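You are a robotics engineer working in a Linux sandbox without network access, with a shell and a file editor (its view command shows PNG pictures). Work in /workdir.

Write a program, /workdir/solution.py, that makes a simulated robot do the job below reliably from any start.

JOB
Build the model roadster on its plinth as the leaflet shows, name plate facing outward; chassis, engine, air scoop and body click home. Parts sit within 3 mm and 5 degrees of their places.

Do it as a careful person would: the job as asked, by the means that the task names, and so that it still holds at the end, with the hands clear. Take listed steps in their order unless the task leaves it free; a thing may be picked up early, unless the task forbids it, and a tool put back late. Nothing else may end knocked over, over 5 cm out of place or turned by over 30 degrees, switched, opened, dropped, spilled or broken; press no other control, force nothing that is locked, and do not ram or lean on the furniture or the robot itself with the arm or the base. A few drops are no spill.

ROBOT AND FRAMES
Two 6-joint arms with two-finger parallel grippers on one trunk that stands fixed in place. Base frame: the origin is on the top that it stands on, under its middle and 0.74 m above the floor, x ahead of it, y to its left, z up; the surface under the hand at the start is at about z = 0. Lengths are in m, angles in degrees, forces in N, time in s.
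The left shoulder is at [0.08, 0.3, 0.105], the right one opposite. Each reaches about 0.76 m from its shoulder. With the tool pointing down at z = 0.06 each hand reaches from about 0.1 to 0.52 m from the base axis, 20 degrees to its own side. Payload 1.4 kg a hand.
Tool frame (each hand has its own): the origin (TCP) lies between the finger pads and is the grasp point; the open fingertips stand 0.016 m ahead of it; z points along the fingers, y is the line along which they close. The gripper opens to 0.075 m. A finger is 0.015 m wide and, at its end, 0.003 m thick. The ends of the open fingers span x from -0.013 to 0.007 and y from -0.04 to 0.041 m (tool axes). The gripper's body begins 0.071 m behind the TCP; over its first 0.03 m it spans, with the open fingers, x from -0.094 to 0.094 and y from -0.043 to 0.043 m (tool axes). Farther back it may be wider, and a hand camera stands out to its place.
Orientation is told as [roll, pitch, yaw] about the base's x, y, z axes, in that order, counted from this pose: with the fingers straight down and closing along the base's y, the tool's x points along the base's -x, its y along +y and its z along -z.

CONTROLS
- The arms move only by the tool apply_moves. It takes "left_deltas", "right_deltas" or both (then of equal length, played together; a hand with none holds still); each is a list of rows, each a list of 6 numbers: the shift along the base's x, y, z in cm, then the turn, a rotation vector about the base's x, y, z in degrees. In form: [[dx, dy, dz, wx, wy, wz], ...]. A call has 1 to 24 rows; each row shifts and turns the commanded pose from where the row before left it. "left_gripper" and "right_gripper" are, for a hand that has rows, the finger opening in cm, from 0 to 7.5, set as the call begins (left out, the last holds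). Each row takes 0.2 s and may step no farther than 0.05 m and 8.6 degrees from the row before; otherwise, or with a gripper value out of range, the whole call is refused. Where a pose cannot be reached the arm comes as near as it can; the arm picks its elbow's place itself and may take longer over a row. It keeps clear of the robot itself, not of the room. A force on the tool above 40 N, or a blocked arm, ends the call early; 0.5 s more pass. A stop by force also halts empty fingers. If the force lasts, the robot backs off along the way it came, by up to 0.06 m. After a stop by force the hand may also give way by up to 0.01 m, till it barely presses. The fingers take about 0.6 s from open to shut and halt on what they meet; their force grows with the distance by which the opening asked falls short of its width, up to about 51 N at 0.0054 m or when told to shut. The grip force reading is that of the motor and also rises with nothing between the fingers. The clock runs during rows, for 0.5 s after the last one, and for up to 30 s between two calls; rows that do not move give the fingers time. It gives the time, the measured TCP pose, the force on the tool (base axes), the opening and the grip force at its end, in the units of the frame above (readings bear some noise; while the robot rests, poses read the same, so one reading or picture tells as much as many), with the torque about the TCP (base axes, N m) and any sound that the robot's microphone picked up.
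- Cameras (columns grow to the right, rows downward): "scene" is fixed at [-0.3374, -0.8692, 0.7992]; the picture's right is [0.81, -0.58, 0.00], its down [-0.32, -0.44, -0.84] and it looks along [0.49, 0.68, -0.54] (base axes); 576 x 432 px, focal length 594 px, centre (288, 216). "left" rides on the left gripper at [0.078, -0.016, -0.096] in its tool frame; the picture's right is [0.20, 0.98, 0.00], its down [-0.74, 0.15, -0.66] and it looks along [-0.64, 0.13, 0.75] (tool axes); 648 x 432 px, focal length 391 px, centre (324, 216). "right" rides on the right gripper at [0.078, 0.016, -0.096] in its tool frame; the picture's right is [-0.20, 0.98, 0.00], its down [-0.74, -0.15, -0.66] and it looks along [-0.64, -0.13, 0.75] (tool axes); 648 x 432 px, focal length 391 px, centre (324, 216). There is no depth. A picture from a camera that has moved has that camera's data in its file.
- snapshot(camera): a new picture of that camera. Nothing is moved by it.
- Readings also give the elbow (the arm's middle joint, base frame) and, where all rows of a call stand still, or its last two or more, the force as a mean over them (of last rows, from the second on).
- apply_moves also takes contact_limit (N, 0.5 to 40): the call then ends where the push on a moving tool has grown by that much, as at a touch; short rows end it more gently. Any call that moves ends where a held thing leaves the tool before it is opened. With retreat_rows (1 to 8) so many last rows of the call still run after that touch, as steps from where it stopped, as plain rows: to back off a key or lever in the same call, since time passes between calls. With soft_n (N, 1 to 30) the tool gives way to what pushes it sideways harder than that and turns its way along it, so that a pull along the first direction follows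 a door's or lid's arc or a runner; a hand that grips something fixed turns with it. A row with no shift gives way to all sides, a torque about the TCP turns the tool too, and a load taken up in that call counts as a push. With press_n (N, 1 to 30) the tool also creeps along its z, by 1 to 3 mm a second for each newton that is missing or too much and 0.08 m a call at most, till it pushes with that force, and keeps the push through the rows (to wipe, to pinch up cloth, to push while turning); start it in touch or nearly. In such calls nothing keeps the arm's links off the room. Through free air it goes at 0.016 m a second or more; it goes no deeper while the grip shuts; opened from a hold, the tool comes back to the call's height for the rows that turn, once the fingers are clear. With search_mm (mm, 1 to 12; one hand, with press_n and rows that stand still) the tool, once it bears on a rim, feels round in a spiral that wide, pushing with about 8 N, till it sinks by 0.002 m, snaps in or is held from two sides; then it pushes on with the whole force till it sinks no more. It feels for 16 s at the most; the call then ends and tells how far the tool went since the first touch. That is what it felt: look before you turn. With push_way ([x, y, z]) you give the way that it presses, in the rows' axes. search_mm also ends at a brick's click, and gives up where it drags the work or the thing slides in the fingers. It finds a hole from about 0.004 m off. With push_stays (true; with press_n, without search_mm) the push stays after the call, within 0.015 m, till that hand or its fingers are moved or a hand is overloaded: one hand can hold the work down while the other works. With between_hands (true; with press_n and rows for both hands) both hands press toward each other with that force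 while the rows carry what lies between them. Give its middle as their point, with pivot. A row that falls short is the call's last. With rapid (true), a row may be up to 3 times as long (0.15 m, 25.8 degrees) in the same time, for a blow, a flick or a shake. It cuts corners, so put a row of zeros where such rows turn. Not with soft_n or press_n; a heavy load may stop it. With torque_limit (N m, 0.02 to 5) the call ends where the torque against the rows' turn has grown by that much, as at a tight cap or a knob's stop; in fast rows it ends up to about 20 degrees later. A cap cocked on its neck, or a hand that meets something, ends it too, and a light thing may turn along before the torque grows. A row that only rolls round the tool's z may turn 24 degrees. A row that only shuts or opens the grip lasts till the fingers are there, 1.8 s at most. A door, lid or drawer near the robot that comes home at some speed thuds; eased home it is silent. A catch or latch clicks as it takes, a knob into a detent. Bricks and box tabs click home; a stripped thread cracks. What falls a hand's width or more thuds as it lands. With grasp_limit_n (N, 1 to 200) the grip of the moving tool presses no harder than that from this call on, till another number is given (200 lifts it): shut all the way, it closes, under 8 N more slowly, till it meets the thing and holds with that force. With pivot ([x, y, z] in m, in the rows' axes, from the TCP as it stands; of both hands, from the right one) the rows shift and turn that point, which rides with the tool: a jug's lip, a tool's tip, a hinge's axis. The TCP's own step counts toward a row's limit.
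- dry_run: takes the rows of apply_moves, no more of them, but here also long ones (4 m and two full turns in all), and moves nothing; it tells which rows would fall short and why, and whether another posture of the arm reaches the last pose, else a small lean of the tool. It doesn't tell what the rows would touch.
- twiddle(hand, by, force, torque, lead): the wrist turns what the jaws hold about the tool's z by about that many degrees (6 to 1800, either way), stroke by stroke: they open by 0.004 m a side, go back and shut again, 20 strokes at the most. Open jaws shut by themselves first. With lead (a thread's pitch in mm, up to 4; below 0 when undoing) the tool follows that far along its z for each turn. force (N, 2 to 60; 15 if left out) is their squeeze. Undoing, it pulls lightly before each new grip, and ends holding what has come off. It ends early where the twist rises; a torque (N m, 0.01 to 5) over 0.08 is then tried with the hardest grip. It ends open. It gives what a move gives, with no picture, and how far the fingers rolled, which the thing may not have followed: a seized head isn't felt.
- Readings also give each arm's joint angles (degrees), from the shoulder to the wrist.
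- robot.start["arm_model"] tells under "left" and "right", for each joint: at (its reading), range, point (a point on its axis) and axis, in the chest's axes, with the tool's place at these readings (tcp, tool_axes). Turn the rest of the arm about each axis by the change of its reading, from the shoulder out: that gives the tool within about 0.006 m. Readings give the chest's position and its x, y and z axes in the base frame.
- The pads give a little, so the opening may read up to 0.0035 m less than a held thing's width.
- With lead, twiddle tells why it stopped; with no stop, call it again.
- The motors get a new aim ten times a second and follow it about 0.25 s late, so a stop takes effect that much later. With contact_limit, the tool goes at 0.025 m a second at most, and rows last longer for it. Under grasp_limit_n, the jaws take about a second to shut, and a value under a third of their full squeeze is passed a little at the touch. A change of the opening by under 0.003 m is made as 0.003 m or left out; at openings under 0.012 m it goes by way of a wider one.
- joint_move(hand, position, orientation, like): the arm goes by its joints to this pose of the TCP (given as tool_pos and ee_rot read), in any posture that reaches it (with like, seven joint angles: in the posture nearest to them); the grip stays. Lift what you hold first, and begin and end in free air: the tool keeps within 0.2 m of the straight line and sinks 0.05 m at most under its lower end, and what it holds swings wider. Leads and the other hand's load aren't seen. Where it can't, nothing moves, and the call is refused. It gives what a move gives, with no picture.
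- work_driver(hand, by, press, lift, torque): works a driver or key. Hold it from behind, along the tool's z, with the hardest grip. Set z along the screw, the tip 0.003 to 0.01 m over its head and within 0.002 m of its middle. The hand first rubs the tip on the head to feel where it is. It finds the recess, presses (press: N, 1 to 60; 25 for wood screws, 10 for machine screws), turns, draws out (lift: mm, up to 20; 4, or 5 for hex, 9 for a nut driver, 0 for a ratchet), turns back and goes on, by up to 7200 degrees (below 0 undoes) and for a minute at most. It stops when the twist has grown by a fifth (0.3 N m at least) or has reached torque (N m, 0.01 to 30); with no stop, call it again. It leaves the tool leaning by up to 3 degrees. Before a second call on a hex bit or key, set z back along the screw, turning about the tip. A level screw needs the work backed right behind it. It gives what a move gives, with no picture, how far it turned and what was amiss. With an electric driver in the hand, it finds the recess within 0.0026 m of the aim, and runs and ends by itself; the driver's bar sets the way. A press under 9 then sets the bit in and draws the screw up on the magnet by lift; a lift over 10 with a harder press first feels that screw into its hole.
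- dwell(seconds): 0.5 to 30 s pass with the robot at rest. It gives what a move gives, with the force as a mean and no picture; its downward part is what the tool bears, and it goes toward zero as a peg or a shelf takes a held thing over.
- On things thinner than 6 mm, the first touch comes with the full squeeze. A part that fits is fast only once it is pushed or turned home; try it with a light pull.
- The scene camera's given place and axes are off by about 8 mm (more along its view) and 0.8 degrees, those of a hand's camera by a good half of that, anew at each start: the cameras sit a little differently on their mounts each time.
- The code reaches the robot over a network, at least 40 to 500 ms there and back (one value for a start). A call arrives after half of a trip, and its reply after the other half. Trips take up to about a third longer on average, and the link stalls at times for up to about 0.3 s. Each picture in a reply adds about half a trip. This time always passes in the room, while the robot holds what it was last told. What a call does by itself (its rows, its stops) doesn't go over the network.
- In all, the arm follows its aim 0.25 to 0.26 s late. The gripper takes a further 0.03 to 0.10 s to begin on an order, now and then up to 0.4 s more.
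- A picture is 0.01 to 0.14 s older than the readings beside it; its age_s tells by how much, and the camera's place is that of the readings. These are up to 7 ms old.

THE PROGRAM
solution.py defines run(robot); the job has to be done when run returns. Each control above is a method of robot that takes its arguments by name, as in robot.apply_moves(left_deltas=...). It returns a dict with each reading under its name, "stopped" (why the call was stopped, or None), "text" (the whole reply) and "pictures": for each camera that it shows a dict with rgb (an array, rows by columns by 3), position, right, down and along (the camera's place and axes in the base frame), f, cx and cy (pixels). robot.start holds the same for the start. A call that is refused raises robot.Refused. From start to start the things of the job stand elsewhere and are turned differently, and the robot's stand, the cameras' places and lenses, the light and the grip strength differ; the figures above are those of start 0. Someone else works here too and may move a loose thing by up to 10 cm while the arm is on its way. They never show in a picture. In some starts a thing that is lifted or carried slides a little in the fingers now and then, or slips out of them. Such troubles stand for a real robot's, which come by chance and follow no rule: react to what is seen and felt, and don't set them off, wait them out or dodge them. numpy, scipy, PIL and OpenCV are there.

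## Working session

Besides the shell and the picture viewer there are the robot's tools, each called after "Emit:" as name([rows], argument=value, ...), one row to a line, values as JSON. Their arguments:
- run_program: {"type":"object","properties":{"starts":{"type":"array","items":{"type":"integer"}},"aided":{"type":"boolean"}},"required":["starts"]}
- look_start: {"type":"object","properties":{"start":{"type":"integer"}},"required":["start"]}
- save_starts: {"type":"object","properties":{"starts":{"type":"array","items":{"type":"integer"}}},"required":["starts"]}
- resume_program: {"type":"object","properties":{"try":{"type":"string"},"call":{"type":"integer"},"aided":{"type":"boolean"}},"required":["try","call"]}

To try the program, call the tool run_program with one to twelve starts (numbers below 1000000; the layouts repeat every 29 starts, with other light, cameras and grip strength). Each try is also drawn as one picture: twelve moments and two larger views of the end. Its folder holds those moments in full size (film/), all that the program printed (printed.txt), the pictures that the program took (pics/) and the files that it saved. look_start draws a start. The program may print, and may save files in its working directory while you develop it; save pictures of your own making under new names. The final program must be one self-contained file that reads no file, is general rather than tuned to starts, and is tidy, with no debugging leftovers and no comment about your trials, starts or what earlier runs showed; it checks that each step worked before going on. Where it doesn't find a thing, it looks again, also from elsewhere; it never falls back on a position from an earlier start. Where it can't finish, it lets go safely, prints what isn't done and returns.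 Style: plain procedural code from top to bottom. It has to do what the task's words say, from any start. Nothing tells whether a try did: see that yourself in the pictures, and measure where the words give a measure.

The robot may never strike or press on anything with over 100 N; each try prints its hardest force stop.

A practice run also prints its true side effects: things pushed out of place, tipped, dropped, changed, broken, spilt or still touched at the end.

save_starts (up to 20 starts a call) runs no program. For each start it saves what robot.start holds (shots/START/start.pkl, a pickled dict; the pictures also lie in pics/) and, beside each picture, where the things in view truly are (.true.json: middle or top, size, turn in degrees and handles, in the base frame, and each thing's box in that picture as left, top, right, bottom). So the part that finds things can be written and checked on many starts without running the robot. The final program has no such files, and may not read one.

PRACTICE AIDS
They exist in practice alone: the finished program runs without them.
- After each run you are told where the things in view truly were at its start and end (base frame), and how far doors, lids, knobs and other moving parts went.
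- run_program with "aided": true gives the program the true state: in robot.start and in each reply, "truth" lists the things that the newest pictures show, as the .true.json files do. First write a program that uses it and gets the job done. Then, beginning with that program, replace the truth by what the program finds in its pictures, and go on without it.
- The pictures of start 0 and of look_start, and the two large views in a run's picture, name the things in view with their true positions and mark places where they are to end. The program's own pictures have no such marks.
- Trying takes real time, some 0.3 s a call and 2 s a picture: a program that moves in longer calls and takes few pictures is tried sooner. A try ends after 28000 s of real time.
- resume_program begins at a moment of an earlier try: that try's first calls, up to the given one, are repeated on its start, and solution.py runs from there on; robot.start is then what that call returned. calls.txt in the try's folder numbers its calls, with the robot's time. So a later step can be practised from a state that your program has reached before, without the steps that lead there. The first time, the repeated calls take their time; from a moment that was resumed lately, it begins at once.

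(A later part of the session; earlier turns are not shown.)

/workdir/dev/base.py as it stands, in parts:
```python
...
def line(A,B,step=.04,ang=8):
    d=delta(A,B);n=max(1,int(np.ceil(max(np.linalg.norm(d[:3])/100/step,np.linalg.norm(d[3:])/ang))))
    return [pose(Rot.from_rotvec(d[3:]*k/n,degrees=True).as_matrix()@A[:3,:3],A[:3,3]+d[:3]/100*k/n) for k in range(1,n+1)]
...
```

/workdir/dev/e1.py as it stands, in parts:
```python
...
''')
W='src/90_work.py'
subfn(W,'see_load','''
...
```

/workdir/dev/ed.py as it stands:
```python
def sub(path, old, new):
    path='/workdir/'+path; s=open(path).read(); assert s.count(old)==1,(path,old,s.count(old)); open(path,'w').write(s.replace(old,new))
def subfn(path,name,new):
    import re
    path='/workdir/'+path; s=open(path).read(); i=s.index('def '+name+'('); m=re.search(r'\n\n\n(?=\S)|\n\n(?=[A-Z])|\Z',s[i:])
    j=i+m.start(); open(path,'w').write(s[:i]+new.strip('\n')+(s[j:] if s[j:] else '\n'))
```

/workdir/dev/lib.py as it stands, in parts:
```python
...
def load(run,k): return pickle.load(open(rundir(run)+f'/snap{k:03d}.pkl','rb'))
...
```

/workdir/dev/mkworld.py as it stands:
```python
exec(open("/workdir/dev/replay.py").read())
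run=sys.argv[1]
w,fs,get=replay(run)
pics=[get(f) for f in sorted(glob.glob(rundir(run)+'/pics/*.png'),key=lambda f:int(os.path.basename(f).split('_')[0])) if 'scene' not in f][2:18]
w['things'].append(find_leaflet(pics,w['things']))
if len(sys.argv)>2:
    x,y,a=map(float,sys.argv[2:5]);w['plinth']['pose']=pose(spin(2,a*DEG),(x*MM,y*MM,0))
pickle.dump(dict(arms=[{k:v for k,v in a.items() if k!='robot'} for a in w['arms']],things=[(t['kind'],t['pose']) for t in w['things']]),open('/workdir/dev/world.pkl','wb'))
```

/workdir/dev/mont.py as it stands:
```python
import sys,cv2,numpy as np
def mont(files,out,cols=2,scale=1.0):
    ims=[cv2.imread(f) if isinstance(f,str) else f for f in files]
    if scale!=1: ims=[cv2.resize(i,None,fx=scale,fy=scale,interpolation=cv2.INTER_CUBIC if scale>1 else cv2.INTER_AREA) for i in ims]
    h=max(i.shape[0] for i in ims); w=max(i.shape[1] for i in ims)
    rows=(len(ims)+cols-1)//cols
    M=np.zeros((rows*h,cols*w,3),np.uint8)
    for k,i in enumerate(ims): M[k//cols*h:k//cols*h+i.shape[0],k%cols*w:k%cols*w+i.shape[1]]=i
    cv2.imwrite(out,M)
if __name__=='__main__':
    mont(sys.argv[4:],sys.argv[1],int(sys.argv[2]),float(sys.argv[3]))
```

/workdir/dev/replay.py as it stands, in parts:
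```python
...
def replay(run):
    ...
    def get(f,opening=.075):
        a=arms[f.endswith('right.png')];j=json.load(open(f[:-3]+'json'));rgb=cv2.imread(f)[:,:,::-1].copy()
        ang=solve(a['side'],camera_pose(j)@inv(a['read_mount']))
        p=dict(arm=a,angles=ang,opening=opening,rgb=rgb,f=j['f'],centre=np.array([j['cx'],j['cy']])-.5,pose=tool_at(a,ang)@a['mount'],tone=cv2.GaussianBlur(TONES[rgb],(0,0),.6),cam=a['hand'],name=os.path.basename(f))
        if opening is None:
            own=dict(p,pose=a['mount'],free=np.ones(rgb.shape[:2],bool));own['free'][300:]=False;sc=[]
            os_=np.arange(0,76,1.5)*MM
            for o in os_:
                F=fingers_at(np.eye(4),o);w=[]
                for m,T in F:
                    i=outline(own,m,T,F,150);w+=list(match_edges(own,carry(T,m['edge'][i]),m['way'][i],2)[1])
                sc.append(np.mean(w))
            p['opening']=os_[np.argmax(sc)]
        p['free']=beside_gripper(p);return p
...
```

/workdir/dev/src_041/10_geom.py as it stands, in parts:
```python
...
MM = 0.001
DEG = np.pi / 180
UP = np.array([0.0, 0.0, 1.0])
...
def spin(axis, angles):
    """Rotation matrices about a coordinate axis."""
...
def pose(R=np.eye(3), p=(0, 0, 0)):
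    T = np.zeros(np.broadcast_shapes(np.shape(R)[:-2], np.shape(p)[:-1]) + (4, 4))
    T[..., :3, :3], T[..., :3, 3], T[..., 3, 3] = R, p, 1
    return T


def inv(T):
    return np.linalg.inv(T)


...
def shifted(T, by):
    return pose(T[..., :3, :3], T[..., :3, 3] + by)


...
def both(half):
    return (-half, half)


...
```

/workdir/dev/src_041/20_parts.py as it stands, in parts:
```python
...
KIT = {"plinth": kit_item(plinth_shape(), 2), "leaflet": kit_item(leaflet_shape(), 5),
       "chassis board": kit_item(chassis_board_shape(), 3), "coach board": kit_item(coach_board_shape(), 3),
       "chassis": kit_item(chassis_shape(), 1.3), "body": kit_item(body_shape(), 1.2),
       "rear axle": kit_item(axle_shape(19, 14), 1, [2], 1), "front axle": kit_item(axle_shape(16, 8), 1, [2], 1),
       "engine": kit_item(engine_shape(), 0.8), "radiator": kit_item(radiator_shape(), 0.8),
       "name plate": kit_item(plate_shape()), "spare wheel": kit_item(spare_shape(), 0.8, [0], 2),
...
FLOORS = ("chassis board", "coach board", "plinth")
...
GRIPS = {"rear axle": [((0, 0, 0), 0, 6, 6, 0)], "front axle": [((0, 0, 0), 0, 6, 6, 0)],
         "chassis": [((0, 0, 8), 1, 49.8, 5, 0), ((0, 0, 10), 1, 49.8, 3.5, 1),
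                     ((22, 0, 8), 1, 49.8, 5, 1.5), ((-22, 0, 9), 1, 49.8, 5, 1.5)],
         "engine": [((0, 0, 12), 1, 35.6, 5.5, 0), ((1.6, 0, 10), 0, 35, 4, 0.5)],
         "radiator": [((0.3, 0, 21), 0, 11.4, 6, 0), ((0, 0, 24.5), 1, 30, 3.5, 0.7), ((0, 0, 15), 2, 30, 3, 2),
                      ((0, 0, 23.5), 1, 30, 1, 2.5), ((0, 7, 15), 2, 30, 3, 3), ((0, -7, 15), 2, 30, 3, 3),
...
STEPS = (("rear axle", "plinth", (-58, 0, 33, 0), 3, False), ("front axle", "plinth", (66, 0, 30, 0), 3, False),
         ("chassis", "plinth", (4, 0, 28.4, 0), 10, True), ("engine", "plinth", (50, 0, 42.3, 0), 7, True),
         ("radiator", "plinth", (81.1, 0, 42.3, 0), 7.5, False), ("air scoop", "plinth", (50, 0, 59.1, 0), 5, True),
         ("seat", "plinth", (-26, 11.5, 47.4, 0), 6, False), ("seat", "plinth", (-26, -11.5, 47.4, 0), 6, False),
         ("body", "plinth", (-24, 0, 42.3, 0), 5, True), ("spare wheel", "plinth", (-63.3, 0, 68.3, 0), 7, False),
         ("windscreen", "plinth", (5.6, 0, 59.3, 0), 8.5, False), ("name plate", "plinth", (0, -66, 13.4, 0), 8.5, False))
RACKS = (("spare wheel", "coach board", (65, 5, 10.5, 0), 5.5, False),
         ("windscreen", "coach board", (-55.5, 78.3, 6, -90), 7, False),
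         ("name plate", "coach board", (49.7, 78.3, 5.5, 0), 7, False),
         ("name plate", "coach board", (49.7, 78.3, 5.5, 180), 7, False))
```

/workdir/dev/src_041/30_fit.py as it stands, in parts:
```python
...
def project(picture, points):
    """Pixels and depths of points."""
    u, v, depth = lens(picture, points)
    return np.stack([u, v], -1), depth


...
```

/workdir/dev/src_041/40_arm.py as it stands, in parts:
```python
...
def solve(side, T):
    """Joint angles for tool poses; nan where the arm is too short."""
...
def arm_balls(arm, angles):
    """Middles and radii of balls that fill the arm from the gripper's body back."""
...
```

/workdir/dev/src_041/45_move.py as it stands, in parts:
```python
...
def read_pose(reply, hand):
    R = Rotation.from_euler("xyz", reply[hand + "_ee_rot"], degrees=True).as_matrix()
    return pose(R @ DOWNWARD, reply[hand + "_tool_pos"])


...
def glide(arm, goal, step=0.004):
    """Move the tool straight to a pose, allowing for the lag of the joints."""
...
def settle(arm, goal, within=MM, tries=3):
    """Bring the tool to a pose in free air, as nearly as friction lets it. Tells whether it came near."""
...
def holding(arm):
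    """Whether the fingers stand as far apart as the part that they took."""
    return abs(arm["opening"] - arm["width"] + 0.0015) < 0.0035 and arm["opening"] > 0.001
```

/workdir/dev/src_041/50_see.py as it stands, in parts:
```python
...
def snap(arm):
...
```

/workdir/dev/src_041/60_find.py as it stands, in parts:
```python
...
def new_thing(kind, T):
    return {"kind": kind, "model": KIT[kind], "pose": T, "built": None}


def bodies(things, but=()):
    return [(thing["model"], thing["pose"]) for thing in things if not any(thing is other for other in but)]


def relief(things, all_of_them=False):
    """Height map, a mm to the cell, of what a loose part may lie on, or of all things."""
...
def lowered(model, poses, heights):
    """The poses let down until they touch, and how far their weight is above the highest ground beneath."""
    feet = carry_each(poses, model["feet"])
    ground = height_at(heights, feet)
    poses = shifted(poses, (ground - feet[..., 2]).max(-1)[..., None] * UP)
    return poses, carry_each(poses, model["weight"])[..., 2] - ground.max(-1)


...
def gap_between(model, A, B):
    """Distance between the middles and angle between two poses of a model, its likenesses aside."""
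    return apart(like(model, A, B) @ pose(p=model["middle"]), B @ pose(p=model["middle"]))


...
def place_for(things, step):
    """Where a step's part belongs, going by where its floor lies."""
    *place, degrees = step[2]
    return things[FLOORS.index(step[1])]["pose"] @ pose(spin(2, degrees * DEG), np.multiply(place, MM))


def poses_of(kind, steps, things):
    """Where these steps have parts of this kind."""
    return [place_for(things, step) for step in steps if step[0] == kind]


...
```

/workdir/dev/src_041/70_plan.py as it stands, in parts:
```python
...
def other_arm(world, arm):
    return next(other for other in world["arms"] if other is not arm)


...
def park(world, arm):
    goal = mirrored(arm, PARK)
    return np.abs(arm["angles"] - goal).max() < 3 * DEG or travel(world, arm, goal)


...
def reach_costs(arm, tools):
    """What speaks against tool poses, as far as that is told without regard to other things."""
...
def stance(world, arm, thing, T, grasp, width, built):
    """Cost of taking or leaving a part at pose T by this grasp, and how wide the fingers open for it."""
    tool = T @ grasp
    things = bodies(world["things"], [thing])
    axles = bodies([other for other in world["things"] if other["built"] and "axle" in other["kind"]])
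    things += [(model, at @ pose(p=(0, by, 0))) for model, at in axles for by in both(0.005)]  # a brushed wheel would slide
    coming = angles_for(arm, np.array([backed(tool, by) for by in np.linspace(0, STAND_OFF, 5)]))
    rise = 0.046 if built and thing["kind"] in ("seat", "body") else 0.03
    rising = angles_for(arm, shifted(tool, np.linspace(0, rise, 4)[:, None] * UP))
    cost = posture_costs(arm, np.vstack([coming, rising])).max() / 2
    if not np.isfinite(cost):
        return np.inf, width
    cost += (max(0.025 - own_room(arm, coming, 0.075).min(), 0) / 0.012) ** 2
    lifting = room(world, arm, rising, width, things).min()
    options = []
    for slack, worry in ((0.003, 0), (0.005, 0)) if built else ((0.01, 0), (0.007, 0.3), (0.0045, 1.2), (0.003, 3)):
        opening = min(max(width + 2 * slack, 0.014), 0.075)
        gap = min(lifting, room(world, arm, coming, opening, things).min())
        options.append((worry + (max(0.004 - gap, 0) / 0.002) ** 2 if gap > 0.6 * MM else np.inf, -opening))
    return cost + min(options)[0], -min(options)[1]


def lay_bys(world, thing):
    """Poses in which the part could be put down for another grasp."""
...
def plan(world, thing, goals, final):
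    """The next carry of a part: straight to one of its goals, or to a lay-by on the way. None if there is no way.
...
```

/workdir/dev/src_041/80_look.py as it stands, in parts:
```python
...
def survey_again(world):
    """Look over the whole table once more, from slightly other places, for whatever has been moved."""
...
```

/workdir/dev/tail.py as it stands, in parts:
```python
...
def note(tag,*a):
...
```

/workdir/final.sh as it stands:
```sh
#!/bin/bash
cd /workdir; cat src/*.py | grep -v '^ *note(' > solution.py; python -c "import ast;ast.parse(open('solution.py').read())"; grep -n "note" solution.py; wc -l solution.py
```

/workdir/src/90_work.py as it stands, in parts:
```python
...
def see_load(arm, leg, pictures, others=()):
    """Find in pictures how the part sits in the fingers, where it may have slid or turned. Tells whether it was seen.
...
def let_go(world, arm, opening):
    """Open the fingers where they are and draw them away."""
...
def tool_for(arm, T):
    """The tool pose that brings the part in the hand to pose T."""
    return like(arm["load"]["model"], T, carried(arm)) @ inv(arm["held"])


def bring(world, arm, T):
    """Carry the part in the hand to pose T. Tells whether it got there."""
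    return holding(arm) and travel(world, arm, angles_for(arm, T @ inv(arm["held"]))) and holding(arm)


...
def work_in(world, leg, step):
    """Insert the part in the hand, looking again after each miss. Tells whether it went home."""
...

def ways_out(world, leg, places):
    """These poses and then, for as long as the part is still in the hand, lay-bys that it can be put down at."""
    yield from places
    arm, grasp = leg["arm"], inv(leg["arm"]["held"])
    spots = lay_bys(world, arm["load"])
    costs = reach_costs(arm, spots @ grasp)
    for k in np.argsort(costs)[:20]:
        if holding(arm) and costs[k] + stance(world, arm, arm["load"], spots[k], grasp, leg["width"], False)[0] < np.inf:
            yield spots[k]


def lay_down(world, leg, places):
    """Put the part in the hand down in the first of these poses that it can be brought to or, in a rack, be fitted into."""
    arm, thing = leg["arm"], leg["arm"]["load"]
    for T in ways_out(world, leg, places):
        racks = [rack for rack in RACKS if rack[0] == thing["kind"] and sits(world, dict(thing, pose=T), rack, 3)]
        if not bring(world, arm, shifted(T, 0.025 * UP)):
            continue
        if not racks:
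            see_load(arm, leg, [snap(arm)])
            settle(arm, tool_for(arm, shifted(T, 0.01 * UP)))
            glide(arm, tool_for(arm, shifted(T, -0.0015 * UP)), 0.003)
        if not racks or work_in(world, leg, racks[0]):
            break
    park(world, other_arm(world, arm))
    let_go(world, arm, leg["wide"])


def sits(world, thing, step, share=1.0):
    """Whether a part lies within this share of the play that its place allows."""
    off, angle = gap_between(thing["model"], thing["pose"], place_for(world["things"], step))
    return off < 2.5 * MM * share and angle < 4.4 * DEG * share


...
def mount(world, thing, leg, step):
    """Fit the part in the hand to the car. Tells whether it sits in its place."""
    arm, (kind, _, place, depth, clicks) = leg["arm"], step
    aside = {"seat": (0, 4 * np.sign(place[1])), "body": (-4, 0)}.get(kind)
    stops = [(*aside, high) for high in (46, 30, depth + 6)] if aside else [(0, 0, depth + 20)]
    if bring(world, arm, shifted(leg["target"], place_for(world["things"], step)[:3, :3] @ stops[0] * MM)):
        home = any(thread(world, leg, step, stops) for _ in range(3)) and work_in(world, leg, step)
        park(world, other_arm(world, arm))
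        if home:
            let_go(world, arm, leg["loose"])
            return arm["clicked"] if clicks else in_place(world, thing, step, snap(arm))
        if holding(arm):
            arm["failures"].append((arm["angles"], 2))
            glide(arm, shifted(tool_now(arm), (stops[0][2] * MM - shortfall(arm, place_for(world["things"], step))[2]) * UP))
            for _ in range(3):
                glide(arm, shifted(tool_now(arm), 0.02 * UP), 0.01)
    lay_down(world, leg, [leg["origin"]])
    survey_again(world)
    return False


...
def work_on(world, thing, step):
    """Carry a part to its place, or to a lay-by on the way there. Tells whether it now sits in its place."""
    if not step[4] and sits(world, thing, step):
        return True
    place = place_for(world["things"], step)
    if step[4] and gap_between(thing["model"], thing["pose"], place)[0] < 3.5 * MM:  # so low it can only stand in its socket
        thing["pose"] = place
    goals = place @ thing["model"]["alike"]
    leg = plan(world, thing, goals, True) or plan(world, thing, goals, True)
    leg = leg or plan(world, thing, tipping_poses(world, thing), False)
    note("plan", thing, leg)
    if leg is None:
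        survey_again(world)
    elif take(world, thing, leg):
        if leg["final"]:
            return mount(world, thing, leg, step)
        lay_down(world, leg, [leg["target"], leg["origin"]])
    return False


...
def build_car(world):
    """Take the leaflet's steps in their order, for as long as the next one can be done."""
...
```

```bash
cd /workdir/dev; cat > /tmp/c.py <<'E'
exec(open("/workdir/dev/replay.py").read())
w,fs,get=replay('041_start175')
for a in w['arms']: print(a['hand'],a['mount'][:3,3]/MM,a['read_mount'][:3,3]/MM)
num=lambda f:int(os.path.basename(f).split('_')[0])
ims=[]
for f,g in zip(fs,fs[1:]):
    if num(g)-num(f)<=3 and f[-9:]!=g[-9:] and 130<num(f)<720:
        p,q=get(f),get(g);C=p['pose']
        uv,z=project(q,C[:3,3][None])
        if not(z[0]>.05 and 20<uv[0,0]<630 and 10<uv[0,1]<400) or z[0]>.4: continue
        im=np.uint8(255*(q['rgb'][:,:,::-1]/255.)**.55);r=.06*q['f']/z[0];s=200/r;u,v=uv[0]
        im=cv2.warpAffine(im,np.array([[s,0,200-s*u],[0,s,200-s*v]]),(400,400),flags=cv2.INTER_CUBIC)
        M,R=arm_balls(p['arm'],p['angles'])
        for k in (6,7):
            c,d=project(q,M[k][None]);cv2.circle(im,tuple(int(x) for x in (c[0]-uv[0])*s+200),int(R[k]*q['f']/d[0]*s),(0,255,0),1)
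        for k,col in enumerate(((0,0,255),(0,255,255),(255,0,0))):
            e=project(q,(C[:3,3]+.02*C[:3,k])[None])[0][0];cv2.line(im,(200,200),tuple(int(x) for x in (e-uv[0])*s+200),col,1)
        cv2.putText(im,os.path.basename(g),(3,14),0,.5,(0,255,255));ims.append(im)
print(len(ims));ims+=[ims[0]*0]*(-len(ims)%4)
cv2.imwrite('/tmp/m0.jpg',np.vstack([np.hstack(ims[i:i+4]) for i in range(0,len(ims),4)]))
E
time python /tmp/c.py
```

```text
left [ 79.512 -19.34  -98.337] [ 79.001 -16.164 -95.459]
right [ 82.234  11.303 -91.258] [ 77.492  16.645 -96.198]
4
real	0m9.464s
user	0m9.583s
sys	0m0.369s
```

View /tmp/m0.jpg

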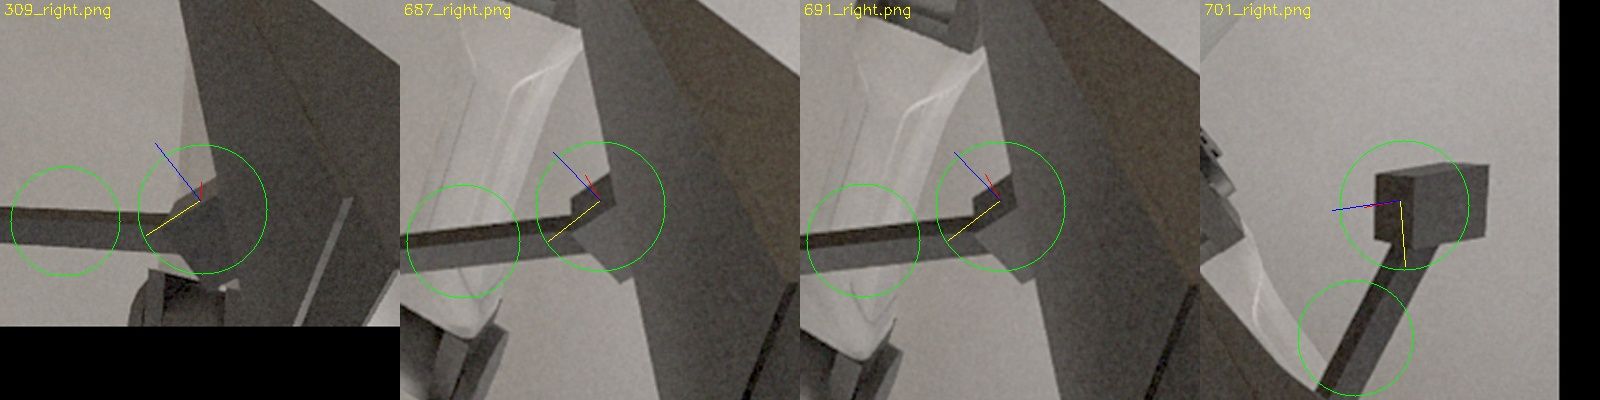

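```bash
cd /workdir; cat dev/ed.py; python - <<'E'
import glob,os
L=[l.split() for l in open('runs/041_start175/calls.txt')]
S=[l for l in L if l[0].isdigit() and l[3]=='snapshot']
fs=sorted([f for f in glob.glob('runs/041_start175/pics/*.png')],key=lambda f:int(os.path.basename(f).split('_')[0]))[3:]
print(len(S),len(fs))
for s,f in zip(S,fs):
    n=int(os.path.basename(f).split('_')[0])
    if 440<n<490 or 700<n<800: print(s[:2],os.path.basename(f))
E
head -3 runs/041_start175/calls.txt; grep -n "RACKS\|step\[2\]\|place_for" src/*.py | grep -v 90_work; grep -n -B1 -A8 "^def like\|^def gap_between\|^def spin" src/*.py | cut -d- -f3-
```

```text
def sub(path, old, new):
    path='/workdir/'+path; s=open(path).read(); assert s.count(old)==1,(path,old,s.count(old)); open(path,'w').write(s.replace(old,new))
def subfn(path,name,new):
    import re
    path='/workdir/'+path; s=open(path).read(); i=s.index('def '+name+'('); m=re.search(r'\n\n\n(?=\S)|\n\n(?=[A-Z])|\Z',s[i:])
    j=i+m.start(); open(path,'w').write(s[:i]+new.strip('\n')+(s[j:] if s[j:] else '\n'))
248 248
['399', '819.2'] 444_left.png
['403', '833.4'] 449_right.png
['406', '866.8'] 452_right.png
['417', '879.8'] 464_right.png
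['421', '890.7'] 468_right.png
['429', '903.9'] 476_right.png
['433', '916.6'] 481_left.png
['437', '932.0'] 485_right.png
['441', '949.5'] 489_left.png
['646', '1391.5'] 701_right.png
['654', '1407.5'] 710_left.png
['657', '1415.3'] 713_right.png
['661', '1427.1'] 717_left.png
['665', '1441.9'] 721_right.png
['667', '1476.6'] 723_right.png
['675', '1488.1'] 732_right.png
['677', '1493.1'] 734_right.png
['685', '1505.1'] 742_right.png
['687', '1510.2'] 744_right.png
['689', '1513.6'] 746_right.png
['692', '1533.0'] 749_right.png
['705', '1549.3'] 762_right.png
['716', '1571.0'] 774_right.png
['726', '1585.6'] 784_right.png
['728', '1590.7'] 786_right.png
['732', '1606.7'] 790_left.png
['736', '1633.6'] 794_right.png
1 2.3 s apply_moves
2 5.0 s apply_moves
3 9.2 s apply_moves
src/20_parts.py:186:RACKS = (("spare wheel", "coach board", (65, 5, 10.5, 0), 5.5, False),
src/60_find.py:187:def place_for(things, step):
src/60_find.py:189:    *place, degrees = step[2]
src/60_find.py:195:    return [place_for(things, step) for step in steps if step[0] == kind]
src/60_find.py:206:                     for steps in (RACKS, STEPS))
src/60_find.py:239:    points = likely_places(model, views, heights, count) + [T[:3, 3] for T in poses_of(kind, RACKS, things)[:1]]
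src/70_plan.py:195:    return np.concatenate([poses, np.reshape(poses_of(thing["kind"], RACKS, others) if sheet else [], (-1, 4, 4))])

src/10_geom.py:54:def spin(axis, angles):
    """Rotation matrices about a coordinate axis."""
    i, j = (axis + 1) % 3, (axis + 2) % 3
    R = np.zeros(np.shape(angles) + (3, 3))
    R[..., axis, axis] = 1
    R[..., i, i] = R[..., j, j] = np.cos(angles)
    R[..., j, i] = np.sin(angles)
    R[..., i, j] = -R[..., j, i]
    return R


src/60_find.py:41:def likely_places(model, views, heights, count, strict=False):
    """Places on the table where the views agree on the model's main paint. Unless strict, it may be hidden in some."""
    paint = np.bincount(model["paint"][model["paint"] != ANY]).argmax()
    size = np.ptp(model["corners"], axis=0)
    points = np.float32(np.dstack([FIELD, height_at(heights, FIELD) + min(size[2] / 2, 0.012)]))
    gains, telling = zip(*[evidence(view, points, paint) for view in views])
    heat = (np.sum(np.maximum(gains, -1 if strict else -0.2), 0) / (np.sum(telling, 0) + 1)).astype(np.float32)
    heat, blur = (cv2.GaussianBlur(heat, (0, 0), 1) if strict else heat).clip(0), np.median(size) / 0.012
    heat = cv2.GaussianBlur(heat, (0, 0), blur) - 0.7 * cv2.GaussianBlur(heat, (0, 0), 2 * model["radius"] / 0.006)


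src/60_find.py:81:def like(model, T, near):
    """The pose that looks the same as T and is turned least from near."""
    options = T @ model["alike"]
    T = options[np.einsum("kij,ij->k", options[:, :3, :3], near[:3, :3]).argmax()]
    if model["round"] is not None:
        about = turn_of(T[:3, :3].T @ near[:3, :3])[model["round"]]
        T = T @ pose(spin(model["round"], about))
    return T


src/60_find.py:91:def gap_between(model, A, B):
    """Distance between the middles and angle between two poses of a model, its likenesses aside."""
    return apart(like(model, A, B) @ pose(p=model["middle"]), B @ pose(p=model["middle"]))


def lettering(view, T):
    """From -1 to 1, whether the view shows the dark line of letters where the name plate at this pose has it."""
    points = carry(T, np.array([[(x, -2, z) for x in np.arange(-21, 21, 0.5)] for z in (17, 12.3, 21.7)]) * MM)
    facing, seen = unit(T[:3, 3] - view["pose"][:3, 3]) @ T[:3, 1], in_view(view, points).all(0)
```

```bash
cd /workdir/dev; cat > /tmp/e.py <<'E'
from ed import *
subfn('src/90_work.py','ways_out','''
def ways_out(world, leg):
    """Poses to put the part in the hand down in, each with the opening that the fingers have room for there.

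    First comes the lay-by that it is bound for, then where it came from and then, while it is still held, any other lay-by.
    """
    if not leg["final"]:
        yield leg["target"], leg["loose"]
    yield leg["origin"], leg["wide"]
    arm, grasp = leg["arm"], inv(leg["arm"]["held"])
    spots = lay_bys(world, arm["load"])
    costs = reach_costs(arm, spots @ grasp)
    for k in np.argsort(costs)[:20] if holding(arm) else ():
        cost, opening = stance(world, arm, arm["load"], spots[k], grasp, leg["width"], False)
        if costs[k] + cost < np.inf:
            yield spots[k], opening


def rack_at(world, thing, T):
    """The rack in which a part would stand at pose T; None if there is none."""
    racks = [rack for rack in RACKS + LEANING if rack[0] == thing["kind"] and sits(world, dict(thing, pose=T), rack, 3)]
    return min(racks, key=lambda rack: gap_between(thing["model"], T, place_for(world["things"], rack))[1], default=None)
''')
subfn('src/90_work.py','lay_down','''
def lay_down(world, leg):
    """Put the part in the hand down wherever it can first be brought to or, in a rack, be fitted into.

    If that is not where it was bound for, the whole table is looked over anew.
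    """
    arm, thing = leg["arm"], leg["arm"]["load"]
    for T, opening in ways_out(world, leg):
        rack = rack_at(world, thing, T)
        cramped = rack and stance(world, arm, thing, T, inv(arm["held"]), leg["width"], False)[0] == np.inf
        note("lay", (T[:3, 3] / MM).round(), round(opening / MM), rack, cramped, np.arccos(-(T @ inv(arm["held"]))[2, 2]) / DEG)
        if cramped or not bring(world, arm, shifted(T, 0.025 * UP)):
            continue
        if not rack:
            see_load(arm, leg, [snap(arm)])
            settle(arm, tool_for(arm, shifted(T, 0.01 * UP)))
            glide(arm, tool_for(arm, shifted(T, -0.0015 * UP)), 0.003)
        if not rack or work_in(world, leg, rack):
            break
    park(world, other_arm(world, arm))
    let_go(world, arm, opening)
    if T is not leg["target"]:
        survey_again(world)
''')
sub('src/90_work.py','''    lay_down(world, leg, [leg["origin"]])
    survey_again(world)
''','''    lay_down(world, leg)
''')
sub('src/90_work.py','lay_down(world, leg, [leg["target"], leg["origin"]])','lay_down(world, leg)')
sub('src/60_find.py','''    *place, degrees = step[2]
    return things[FLOORS.index(step[1])]["pose"] @ pose(spin(2, degrees * DEG), np.multiply(place, MM))''','''    *place, turn, lean = (*step[2], 0)[:5]
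    return things[FLOORS.index(step[1])]["pose"] @ pose(spin(0, lean * DEG) @ spin(2, turn * DEG), np.multiply(place, MM))''')
s=open('/workdir/src/20_parts.py').read()
open('/workdir/src/20_parts.py','w').write(s.rstrip('\n')+'''

# The hand cannot tilt far enough to stand a sheet that lay flat quite upright, so that one is left leaning in its rack.
LEANING = tuple((kind, floor, (*place, lean), *socket) for kind, floor, place, *socket in RACKS[1:] for lean in both(12))
''')
sub('src/70_plan.py','''    return np.concatenate([poses, np.reshape(poses_of(thing["kind"], RACKS, others) if sheet else [], (-1, 4, 4))])''','''    racks = poses_of(thing["kind"], RACKS if thing["pose"][2, 2] > 0.7 else LEANING, others) if sheet else []
    return np.concatenate([poses, np.reshape(racks, (-1, 4, 4))])''')
sub('src/70_plan.py','''# a brushed wheel would slide
''','''# a brushed wheel would slide
    if not built and (T != thing["pose"]).any():  # a lay-by is taken without a look at its neighbours
        loose = bodies([other for other in world["things"] if other["kind"] in GRIPS and not other["built"]], [thing])
        things += [(model, shifted(at, by * way)) for model, at in loose for by in both(0.005) for way in np.eye(3)[:2]]
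''')
E
PYTHONPATH=. python /tmp/e.py; grep -n -A4 "^def bodies\|^def both\|^def shifted" ../src/*.py | cut -d- -f3-; python mkworld.py 041_start175
cat > tail_plate.py <<'E'
def _run(robot):
    d=pickle.load(open('/workdir/dev/world.pkl','rb'));arms=d['arms'];r=robot.dwell(seconds=.5)
    for a in arms:
        a['robot']=robot;a['angles']=a['aim']=solve(a['side'],read_pose(r,a['hand']));a['opening']=r[a['hand']+'_opening']
    things=[new_thing(k,T) for k,T in d['things']]
    things+=[dict(new_thing(s[0],place_for(things,s)),built=s) for s in STEPS[:-1]]
    things.append(new_thing('name plate',place_for(things,RACKS[2])))
    world=dict(arms=arms,things=things,plinth=things[2],in_vain=[]);_W['world']=world
    _W['pics']=300
    build_car(world)
    for a in arms: park(world,a)
E
cd ..; ./mk.sh dev/tail_plate.py
```

```text
../src/10_geom.py:85:def shifted(T, by):
    return pose(T[..., :3, :3], T[..., :3, 3] + by)


def nudged(T, step):

../src/10_geom.py:139:def both(half):
    return (-half, half)


def around(middle, half):

../src/60_find.py:13:def bodies(things, but=()):
    return [(thing["model"], thing["pose"]) for thing in things if not any(thing is other for other in but)]


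def relief(things, all_of_them=False):
```

```bash
cd /workdir/dev; cat > /tmp/c.py <<'E'
exec(open("/workdir/dev/lib.py").read())
import time
d=pickle.load(open('/workdir/dev/world.pkl','rb'));arms=d['arms']
things=[new_thing(k,T) for k,T in d['things']]
things+=[dict(new_thing(s[0],place_for(things,s)),built=s) for s in STEPS[:-1]]
w=dict(arms=arms,things=things,plinth=things[2],in_vain=[])
M=KIT['name plate']
for face in (1,-1):
  for x,y,a in ((.34,-.19,-90),(.38,-.27,0),(.25,-.16,40)):
    T=lowered(M,pose(spin(2,a*DEG)@spin(0,-face*90*DEG),(x,y,0))[None],relief(things))[0][0]
    th=new_thing('name plate',T);w['things']=things+[th];t=time.time()
    leg=plan(w,th,place_for(things,STEPS[-1])@M['alike'],True)
    tl=lambda T:int(np.arccos(np.clip(-(T@leg['grasp'])[2,2],-1,1))/DEG)
    print(face,x,y,a,*(['none'] if leg is None else [leg['arm']['hand'],leg['final'],rack_at(w,th,leg['target']),(leg['target'][:3,3]/MM).round(),tl(T),tl(leg['target']),round(leg['bite']/MM,1),round(leg['wide']/MM),round(leg['loose']/MM)]),round(time.time()-t),flush=True)
E
time python /tmp/c.py
```

```text
1 0.34 -0.19 -90 right False None [164. -68.   8.] 0 0 -1.0 74 74 43
1 0.38 -0.27 0 right False None [ 231. -143.    8.] 0 0 -1.0 74 74 48
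1 0.25 -0.16 40 right False ('name plate', 'coach board', (49.7, 78.3, 5.5, 0, -12), 7, False) [ 325. -186.    6.] 30 48 -2.5 74 74 9
-1 0.34 -0.19 -90 left False ('name plate', 'coach board', (49.7, 78.3, 5.5, 180, -12), 7, False) [ 325. -186.    6.] 30 48 -2.5 74 74 8
-1 0.38 -0.27 0 right False ('name plate', 'coach board', (49.7, 78.3, 5.5, 180, -12), 7, False) [ 325. -186.    6.] 30 48 -2.5 74 74 4
-1 0.25 -0.16 40 right False None [ 228. -132.    8.] 0 0 -1.0 74 74 77
real	3m11.327s
user	3m1.495s
sys	0m0.323s
```

Emit:
resume_program(try="041_start175", call=654)

```text
start 175: the program ran to its end; ended at 1810 s after 163 calls; force stops 0; side effects: none; picture: runs/043_start175/film.png
truly, at the start (base frame, m): model plinth middle [0.222, 0.106, 0.019], turned -88.0 degrees; thin-tyred axle middle [0.246, 0.438, 0.022], turned -2.0 degrees; fat-tyred axle middle [0.241, 0.314, 0.025], turned -2.0 degrees; model radiator middle [0.337, 0.308, 0.021], turned 160.0 degrees; bucket seat middle [0.247, -0.047, 0.022], turned -79.0 degrees; bucket seat middle [0.373, -0.18, 0.014], turned 153.0 degrees; spare wheel middle [0.241, -0.206, 0.015], turned -90.0 degrees; model windscreen middle [0.313, -0.086, 0.02], turned -180.0 degrees; name plate middle [0.314, -0.191, 0.019], turned -90.0 degrees; model chassis middle [0.148, 0.432, 0.019], turned -90.0 degrees; model engine middle [0.319, 0.445, 0.017], turned -92.0 degrees; air scoop middle [0.335, 0.366, 0.014], turned 57.0 degrees; roadster body middle [0.13, -0.133, 0.023], turned 28.0 degrees; chassis parts board middle [0.238, 0.375, 0.005], turned -92.0 degrees; roadster leaflet middle [0.475, 0.122, 0.133], turned -90.0 degrees; coach parts board middle [0.235, -0.141, 0.008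], turned -90.0 degrees
truly, at the end (base frame, m): model plinth middle [0.222, 0.106, 0.019], turned -88.0 degrees; thin-tyred axle middle [0.232, 0.041, 0.03], turned -88.0 degrees; fat-tyred axle middle [0.228, 0.165, 0.033], turned -89.0 degrees; model radiator middle [0.232, 0.025, 0.057], turned -89.0 degrees; bucket seat middle [0.24, 0.136, 0.063], turned -91.0 degrees; bucket seat middle [0.217, 0.135, 0.063], turned -88.0 degrees; spare wheel middle [0.228, 0.169, 0.073], turned -56.0 degrees; model windscreen middle [0.23, 0.101, 0.073], turned -89.0 degrees; name plate middle [0.163, 0.104, 0.027], turned -89.0 degrees; model chassis middle [0.23, 0.102, 0.041], turned -88.0 degrees; model engine middle [0.231, 0.055, 0.053], turned -89.0 degrees; air scoop middle [0.231, 0.056, 0.067], turned -88.0 degrees; roadster body middle [0.229, 0.136, 0.059], turned -88.0 degrees; chassis parts board middle [0.238, 0.375, 0.005], turned -92.0 degrees; flannel middle [0.176, 0.65, 0.016], its own corners [[0.292, 0.7, 0.001], [0.228, 0.617, 0.001], [0.098, 0.581, 0.001], [0.102, 0.731, 0.001]], 33% lying open; orange t-shirt middle [-0.035, -0.616, 0.026], its own corners (two of the hem, then the upper outer ends) [[-0.124, -0.569, 0.002], [-0.007, -0.687, 0.002], [0.012, -0.665, 0.016], [-0.057, -0.542, 0.001]], the middle of its top edge [0.073, -0.68, 0.008], 20% lying open
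```

```bash
cd /workdir; cut -c1-220 runs/043_start175/log.txt
```

```text
[12 9s] inspect name plate #1 [ 342. -192.    8.] yaw -92 up [0.0, -1.0, -0.02] [(1.85, 0), (1.33, 179), (1.31, 179), (0.83, 179)] 3.8
[12 56s] PLAN name plate right ('lay-by', (array([ 269., -155.,    8.]), 'yaw', 60, 'up', [0.0, -1.0, 0.0])) width 54 tilt 1 0
[14 56s]   refit name plate #2 0.74 [ 1.2 -0.6  0.4 -0.2 -0.6 -0.6]
[19 56s]   gripped 52.8 of 54.0 [-0.5  0.3 -0.1 -0.1  0.2 -0.1]
[22 57s]   load #3 0.64 [ 0.2  0.5  0.1  0.1 -8.9 -0.1]
[22 57s] lay [ 281. -162.    8.] 74 None None 8.648011849493855
[25 58s]   load #4 0.73 [ -0.8   0.5  -0.   -0.1 -18.1   0.1]
[43 62s] inspect name plate #5 [ 275. -156.    8.] yaw 64 up [-0.0, -1.0, 0.0] [(1.91, 0), (1.42, 179), (1.41, 179), (0.93, 179)] 3.7
[43 71s] PLAN name plate right ('lay-by', (array([ 327., -186.,   19.]), 'yaw', -89, 'up', [0.0, -0.21, 0.98])) width 54 tilt 29 48
[46 72s]   refit name plate #6 0.86 [-0.4  2.3  0.3  0.3  0.1 -0.2]
[53 73s]   gripped 52.8 of 54.0 [ 0.2 -0.6  0.3  0.3 -0.1  0.1]
[56 73s]   load #7 0.91 [ 0.7  0.2 -0.  -0.1 -0.   0.3]
[56 73s] lay [ 325. -186.    6.] 74 ('name plate', 'coach board', (49.7, 78.3, 5.5, 0, -12), 7, False) False 47.938061333155126
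[61 73s]   load #8 0.83 [ 0.5 -0.  -0.1 -0.1 -1.3  0. ]
[61 74s]   refit coach board #9 0.67 [-1.7 -1.2 -0.9 -0.3  0.1 -2.8]
[62 74s]   hover [ 0.3 -0.5  8.7 -0.2  0.1 -0.1]
[64 74s]   down 3 0 [ 6.9  2.9  8.2 -0.2 -0.4 -0.1] 52.8
[65 74s]   down 1 0 [ 7.2  3.7  8.8 -0.2 -0.2 -0.1] 52.8
[68 74s]   load #10 0.85 [ 0.  -0.  -0.1 -0.1 -0.5 -0.1]
[68 74s]   refit coach board #11 0.68 [ 4.8  1.9  0.1 -0.1  0.   0.6]
[71 75s]   refit coach board #12 0.52 [ 2.6 -1.   1.3  0.2 -0.  -0.1]
[71 75s]   load2 #13 0.77 [-1.  -0.1  0.9  0.   1.2  0. ]
[73 75s]   hover [ 0.5 -0.1  9.4 -0.2 -0.  -0.2]
[75 75s]   down 3 0 [ 1.1 -0.1  2.5 -0.   0.   0. ] 52.8
[76 75s]   down 3 5 [-1.3 -1.3  1.4 -0.2  0.2  0.1] 52.8
[77 75s]   down 6 0 [-1.8 -1.2  0.9 -0.3  0.3  0.2] 52.8
[78 75s]   down 1 0 [-0.9 -0.7  1.5 -0.1  0.   0.1] 52.8
[94 82s] inspect name plate #14 [ 326. -186.   20.] yaw -91 up [0.0, 0.18, 0.98] [(1.33, 0), (1.0, 179), (0.91, 179), (0.89, 179)] 3.0
[94 82s] PLAN name plate right final width 4 tilt 12 7
[96 83s]   refit name plate #15 0.72 [-0.   0.6  0.1  0.2  1.1  0. ]
[102 83s]   gripped 3.2 of 4.0 [-0.7 -0.7 -0.7  0.1  0.2 -0.1]
[108 85s]   refit plinth #16 0.62 [0.8 0.  2.5 0.5 0.4 0.2]
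[110 87s]   refit plinth #17 0.6 [-0.3 -0.  -0.   0.   0.1 -0. ]
[112 88s]   hover [-0.3 -0.  10.6  0.   0.1  0.2]
[114 89s]   down 3 0 [ 0.   0.1 -0.3  0.1 -0.  -0.1] 3.2
[115 89s]   down 6 0 [-0.2 -0.  -0.8  0.1 -0.1 -0.1] 3.2
[116 89s]   down 1 0 [-0.2 -0.  -0.   0.2 -0.1 -0.1] 3.2
[117 90s]   refit plinth #18 0.59 [-0.4 -0.   0.1 -0.1 -0.2  0.1]
[118 91s]   down 6 0 [ 0.3  0.  -0.6  0.1  0.1 -0.2] 3.2
[119 91s]   down 1 0 [ 0.2  0.3  0.   0.1  0.1 -0.2] 3.2
[124 93s]   refit plinth #19 0.62 [ 0.8 -0.2 -0.1 -0.   0.1 -0.1]
[124 93s]   check #20 [0.75, 0.73, 0.6, 0.49, 0.73, 0.73] [-0.2 -0.2  0.5  0.4  0.6 -0.3]
[124 93s] DONE name plate
[127 95s]   refit plinth #21 0.59 [-2.8 -1.4 -2.5 -0.6  0.  -0.1]
[130 97s]   refit plinth #22 0.59 [-2.4 -0.2 -2.4 -0.7 -0.2 -0.1]
[132 99s]   refit plinth #23 0.57 [-2.  -1.5 -1.8 -0.8 -0.1 -0.1]
[132 100s] SLIP rear axle #24 3 [0.11, 0.04, 0.53] [(0.68, 0.5), (0.68, 0.5), (0.4, -1.5)]
[135 102s]   refit plinth #25 0.57 [-1.6 -0.2 -2.  -0.7  0.1 -0. ]
[137 104s]   refit plinth #26 0.57 [-1.3 -0.7 -2.4 -0.7 -0.4  0.2]
[141 106s]   refit plinth #27 0.68 [-0.9 -0.9 -1.5 -0.5 -0.4  0.2]
[141 106s] SLIP front axle #28 3 [0.64, 0.06, 0.34] [(0.63, 0.4), (0.62, 0.4), (0.42, -1.7)]
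[143 109s]   refit plinth #29 0.69 [ 0.1 -0.7 -1.3 -0.6 -0.4  0. ]
[143 109s]   check #30 [0.74, 0.54, 0.65, 0.58, 0.56, 0.74] [ 0.3 -0.4  0.5 -0.2 -0.3 -1. ]
[145 111s]   refit plinth #31 0.66 [ 0.8  0.2  0.9  0.  -0.1  0.2]
[145 111s]   check #32 [0.74, 0.56, 0.75, 0.56, 0.59, 0.63] [ 0.5 -1.2  1.2 -0.7  1.2 -2.7]
[147 113s]   refit plinth #33 0.63 [-0.5  0.6  0.1  0.   0.1 -0.1]
[147 113s]   check #34 [0.66, 0.57, 0.57, 0.61, 0.57, 0.67] [ 0.6 -1.5  1.9 -0.7  0.7  0.5]
[151 115s]   refit plinth #35 0.57 [-1.4 -0.8 -1.7 -0.3  0.3 -0.4]
[151 116s]   check #36 [0.64, 0.53, 0.57, 0.59, 0.52, 0.59] [ 0.3 -0.2 -0.4 -1.6  0.3  2.9]
[154 117s]   refit plinth #37 0.58 [-0.6 -0.4 -0.8 -0.   0.1 -0. ]
[154 118s]   check #38 [0.84, 0.48, 0.81, 0.83, 0.83, 0.82] [ 1.2  0.1 -1.3  0.3 -1.3  0. ]
[157 120s]   refit plinth #39 0.6 [-0.  -0.3  0.9 -0.2 -0.3 -0.3]
[157 120s]   check #40 [0.66, 0.37, 0.65, 0.65, 0.63, 0.47] [-0.6 -0.3 -0.  -0.3  1.1 -0.5]
[160 122s]   refit plinth #41 0.61 [ 0.4  0.3 -0.5  0.5  0.1  0.3]
[160 122s]   check #42 [0.74, 0.55, 0.52, 0.72, 0.33, 0.43] [ 0.5 -0.5  1.  -0.8 -2.8 -1.1]
[162 123s] END 336
```

View /workdir/runs/043_start175/film.png

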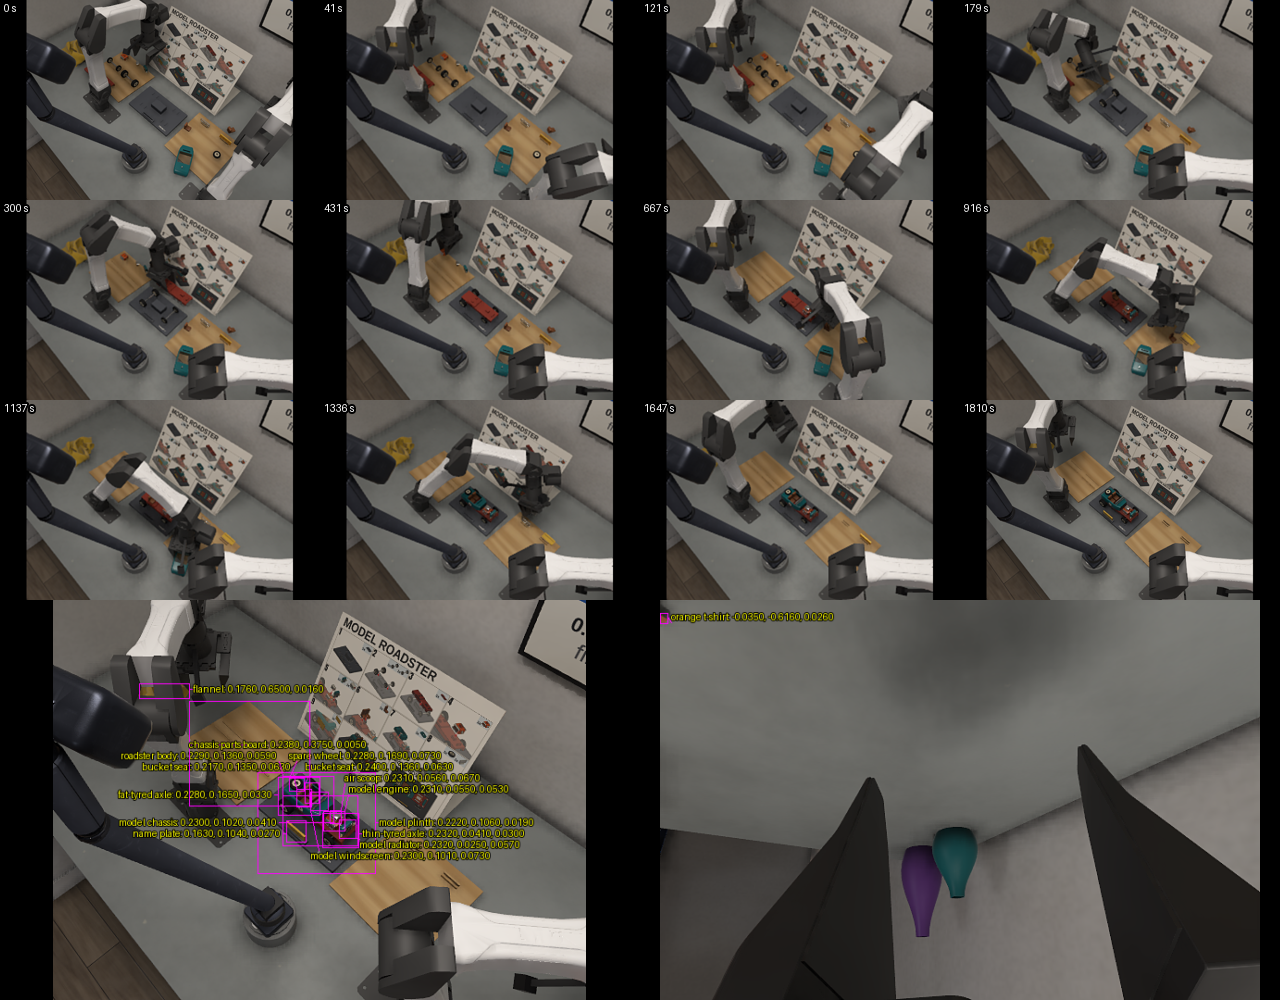

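```bash
cd /workdir; ./final.sh; md5sum solution.py; cp solution.py dev/solution_044.py; rm -rf dev/src_044; cp -r src dev/src_044; diff dev/solution_041.py solution.py; python -m pyflakes solution.py 2>/dev/null; awk 'length>130' solution.py | wc -l
```

```text
2362 solution.py
1c46d203f4bc341ba53538a0ad81f16d  solution.py
425a426,428
> # The hand cannot tilt far enough to stand a sheet that lay flat quite upright, so that one is left leaning in its rack.
> LEANING = tuple((kind, floor, (*place, lean), *socket) for kind, floor, place, *socket in RACKS[1:] for lean in both(12))
> 
1289,1290c1292,1293
<     *place, degrees = step[2]
<     return things[FLOORS.index(step[1])]["pose"] @ pose(spin(2, degrees * DEG), np.multiply(place, MM))
---
>     *place, turn, lean = (*step[2], 0)[:5]
>     return things[FLOORS.index(step[1])]["pose"] @ pose(spin(0, lean * DEG) @ spin(2, turn * DEG), np.multiply(place, MM))
1603a1607,1609
>     if not built and (T != thing["pose"]).any():  # a lay-by is taken without a look at its neighbours
>         loose = bodies([other for other in world["things"] if other["kind"] in GRIPS and not other["built"]], [thing])
>         things += [(model, shifted(at, by * way)) for model, at in loose for by in both(0.005) for way in np.eye(3)[:2]]
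1635c1641,1642
<     return np.concatenate([poses, np.reshape(poses_of(thing["kind"], RACKS, others) if sheet else [], (-1, 4, 4))])
---
>     racks = poses_of(thing["kind"], RACKS if thing["pose"][2, 2] > 0.7 else LEANING, others) if sheet else []
>     return np.concatenate([poses, np.reshape(racks, (-1, 4, 4))])
2132,2134c2139,2146
< def ways_out(world, leg, places):
<     """These poses and then, for as long as the part is still in the hand, lay-bys that it can be put down at."""
<     yield from places
---
> def ways_out(world, leg):
>     """Poses to put the part in the hand down in, each with the opening that the fingers have room for there.
> 
>     First comes the lay-by that it is bound for, then where it came from and then, while it is still held, any other lay-by.
>     """
>     if not leg["final"]:
>         yield leg["target"], leg["loose"]
>     yield leg["origin"], leg["wide"]
2138,2140c2150,2154
<     for k in np.argsort(costs)[:20]:
<         if holding(arm) and costs[k] + stance(world, arm, arm["load"], spots[k], grasp, leg["width"], False)[0] < np.inf:
<             yield spots[k]
---
>     for k in np.argsort(costs)[:20] if holding(arm) else ():
>         cost, opening = stance(world, arm, arm["load"], spots[k], grasp, leg["width"], False)
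>         if costs[k] + cost < np.inf:
>             yield spots[k], opening
> 
2141a2156,2159
> def rack_at(world, thing, T):
>     """The rack in which a part would stand at pose T; None if there is none."""
>     racks = [rack for rack in RACKS + LEANING if rack[0] == thing["kind"] and sits(world, dict(thing, pose=T), rack, 3)]
>     return min(racks, key=lambda rack: gap_between(thing["model"], T, place_for(world["things"], rack))[1], default=None)
2143,2144c2161,2166
< def lay_down(world, leg, places):
<     """Put the part in the hand down in the first of these poses that it can be brought to or, in a rack, be fitted into."""
---
> 
> def lay_down(world, leg):
>     """Put the part in the hand down wherever it can first be brought to or, in a rack, be fitted into.
> 
>     If that is not where it was bound for, the whole table is looked over anew.
>     """
2146,2148c2168,2171
<     for T in ways_out(world, leg, places):
<         racks = [rack for rack in RACKS if rack[0] == thing["kind"] and sits(world, dict(thing, pose=T), rack, 3)]
<         if not bring(world, arm, shifted(T, 0.025 * UP)):
---
>     for T, opening in ways_out(world, leg):
>         rack = rack_at(world, thing, T)
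>         cramped = rack and stance(world, arm, thing, T, inv(arm["held"]), leg["width"], False)[0] == np.inf
>         if cramped or not bring(world, arm, shifted(T, 0.025 * UP)):
2150c2173
<         if not racks:
---
>         if not rack:
2154c2177
<         if not racks or work_in(world, leg, racks[0]):
---
>         if not rack or work_in(world, leg, rack):
2157c2180,2182
<     let_go(world, arm, leg["wide"])
---
>     let_go(world, arm, opening)
>     if T is not leg["target"]:
>         survey_again(world)
2200,2201c2225
<     lay_down(world, leg, [leg["origin"]])
<     survey_again(world)
---
>     lay_down(world, leg)
2234c2258
<         lay_down(world, leg, [leg["target"], leg["origin"]])
---
>         lay_down(world, leg)
0
```

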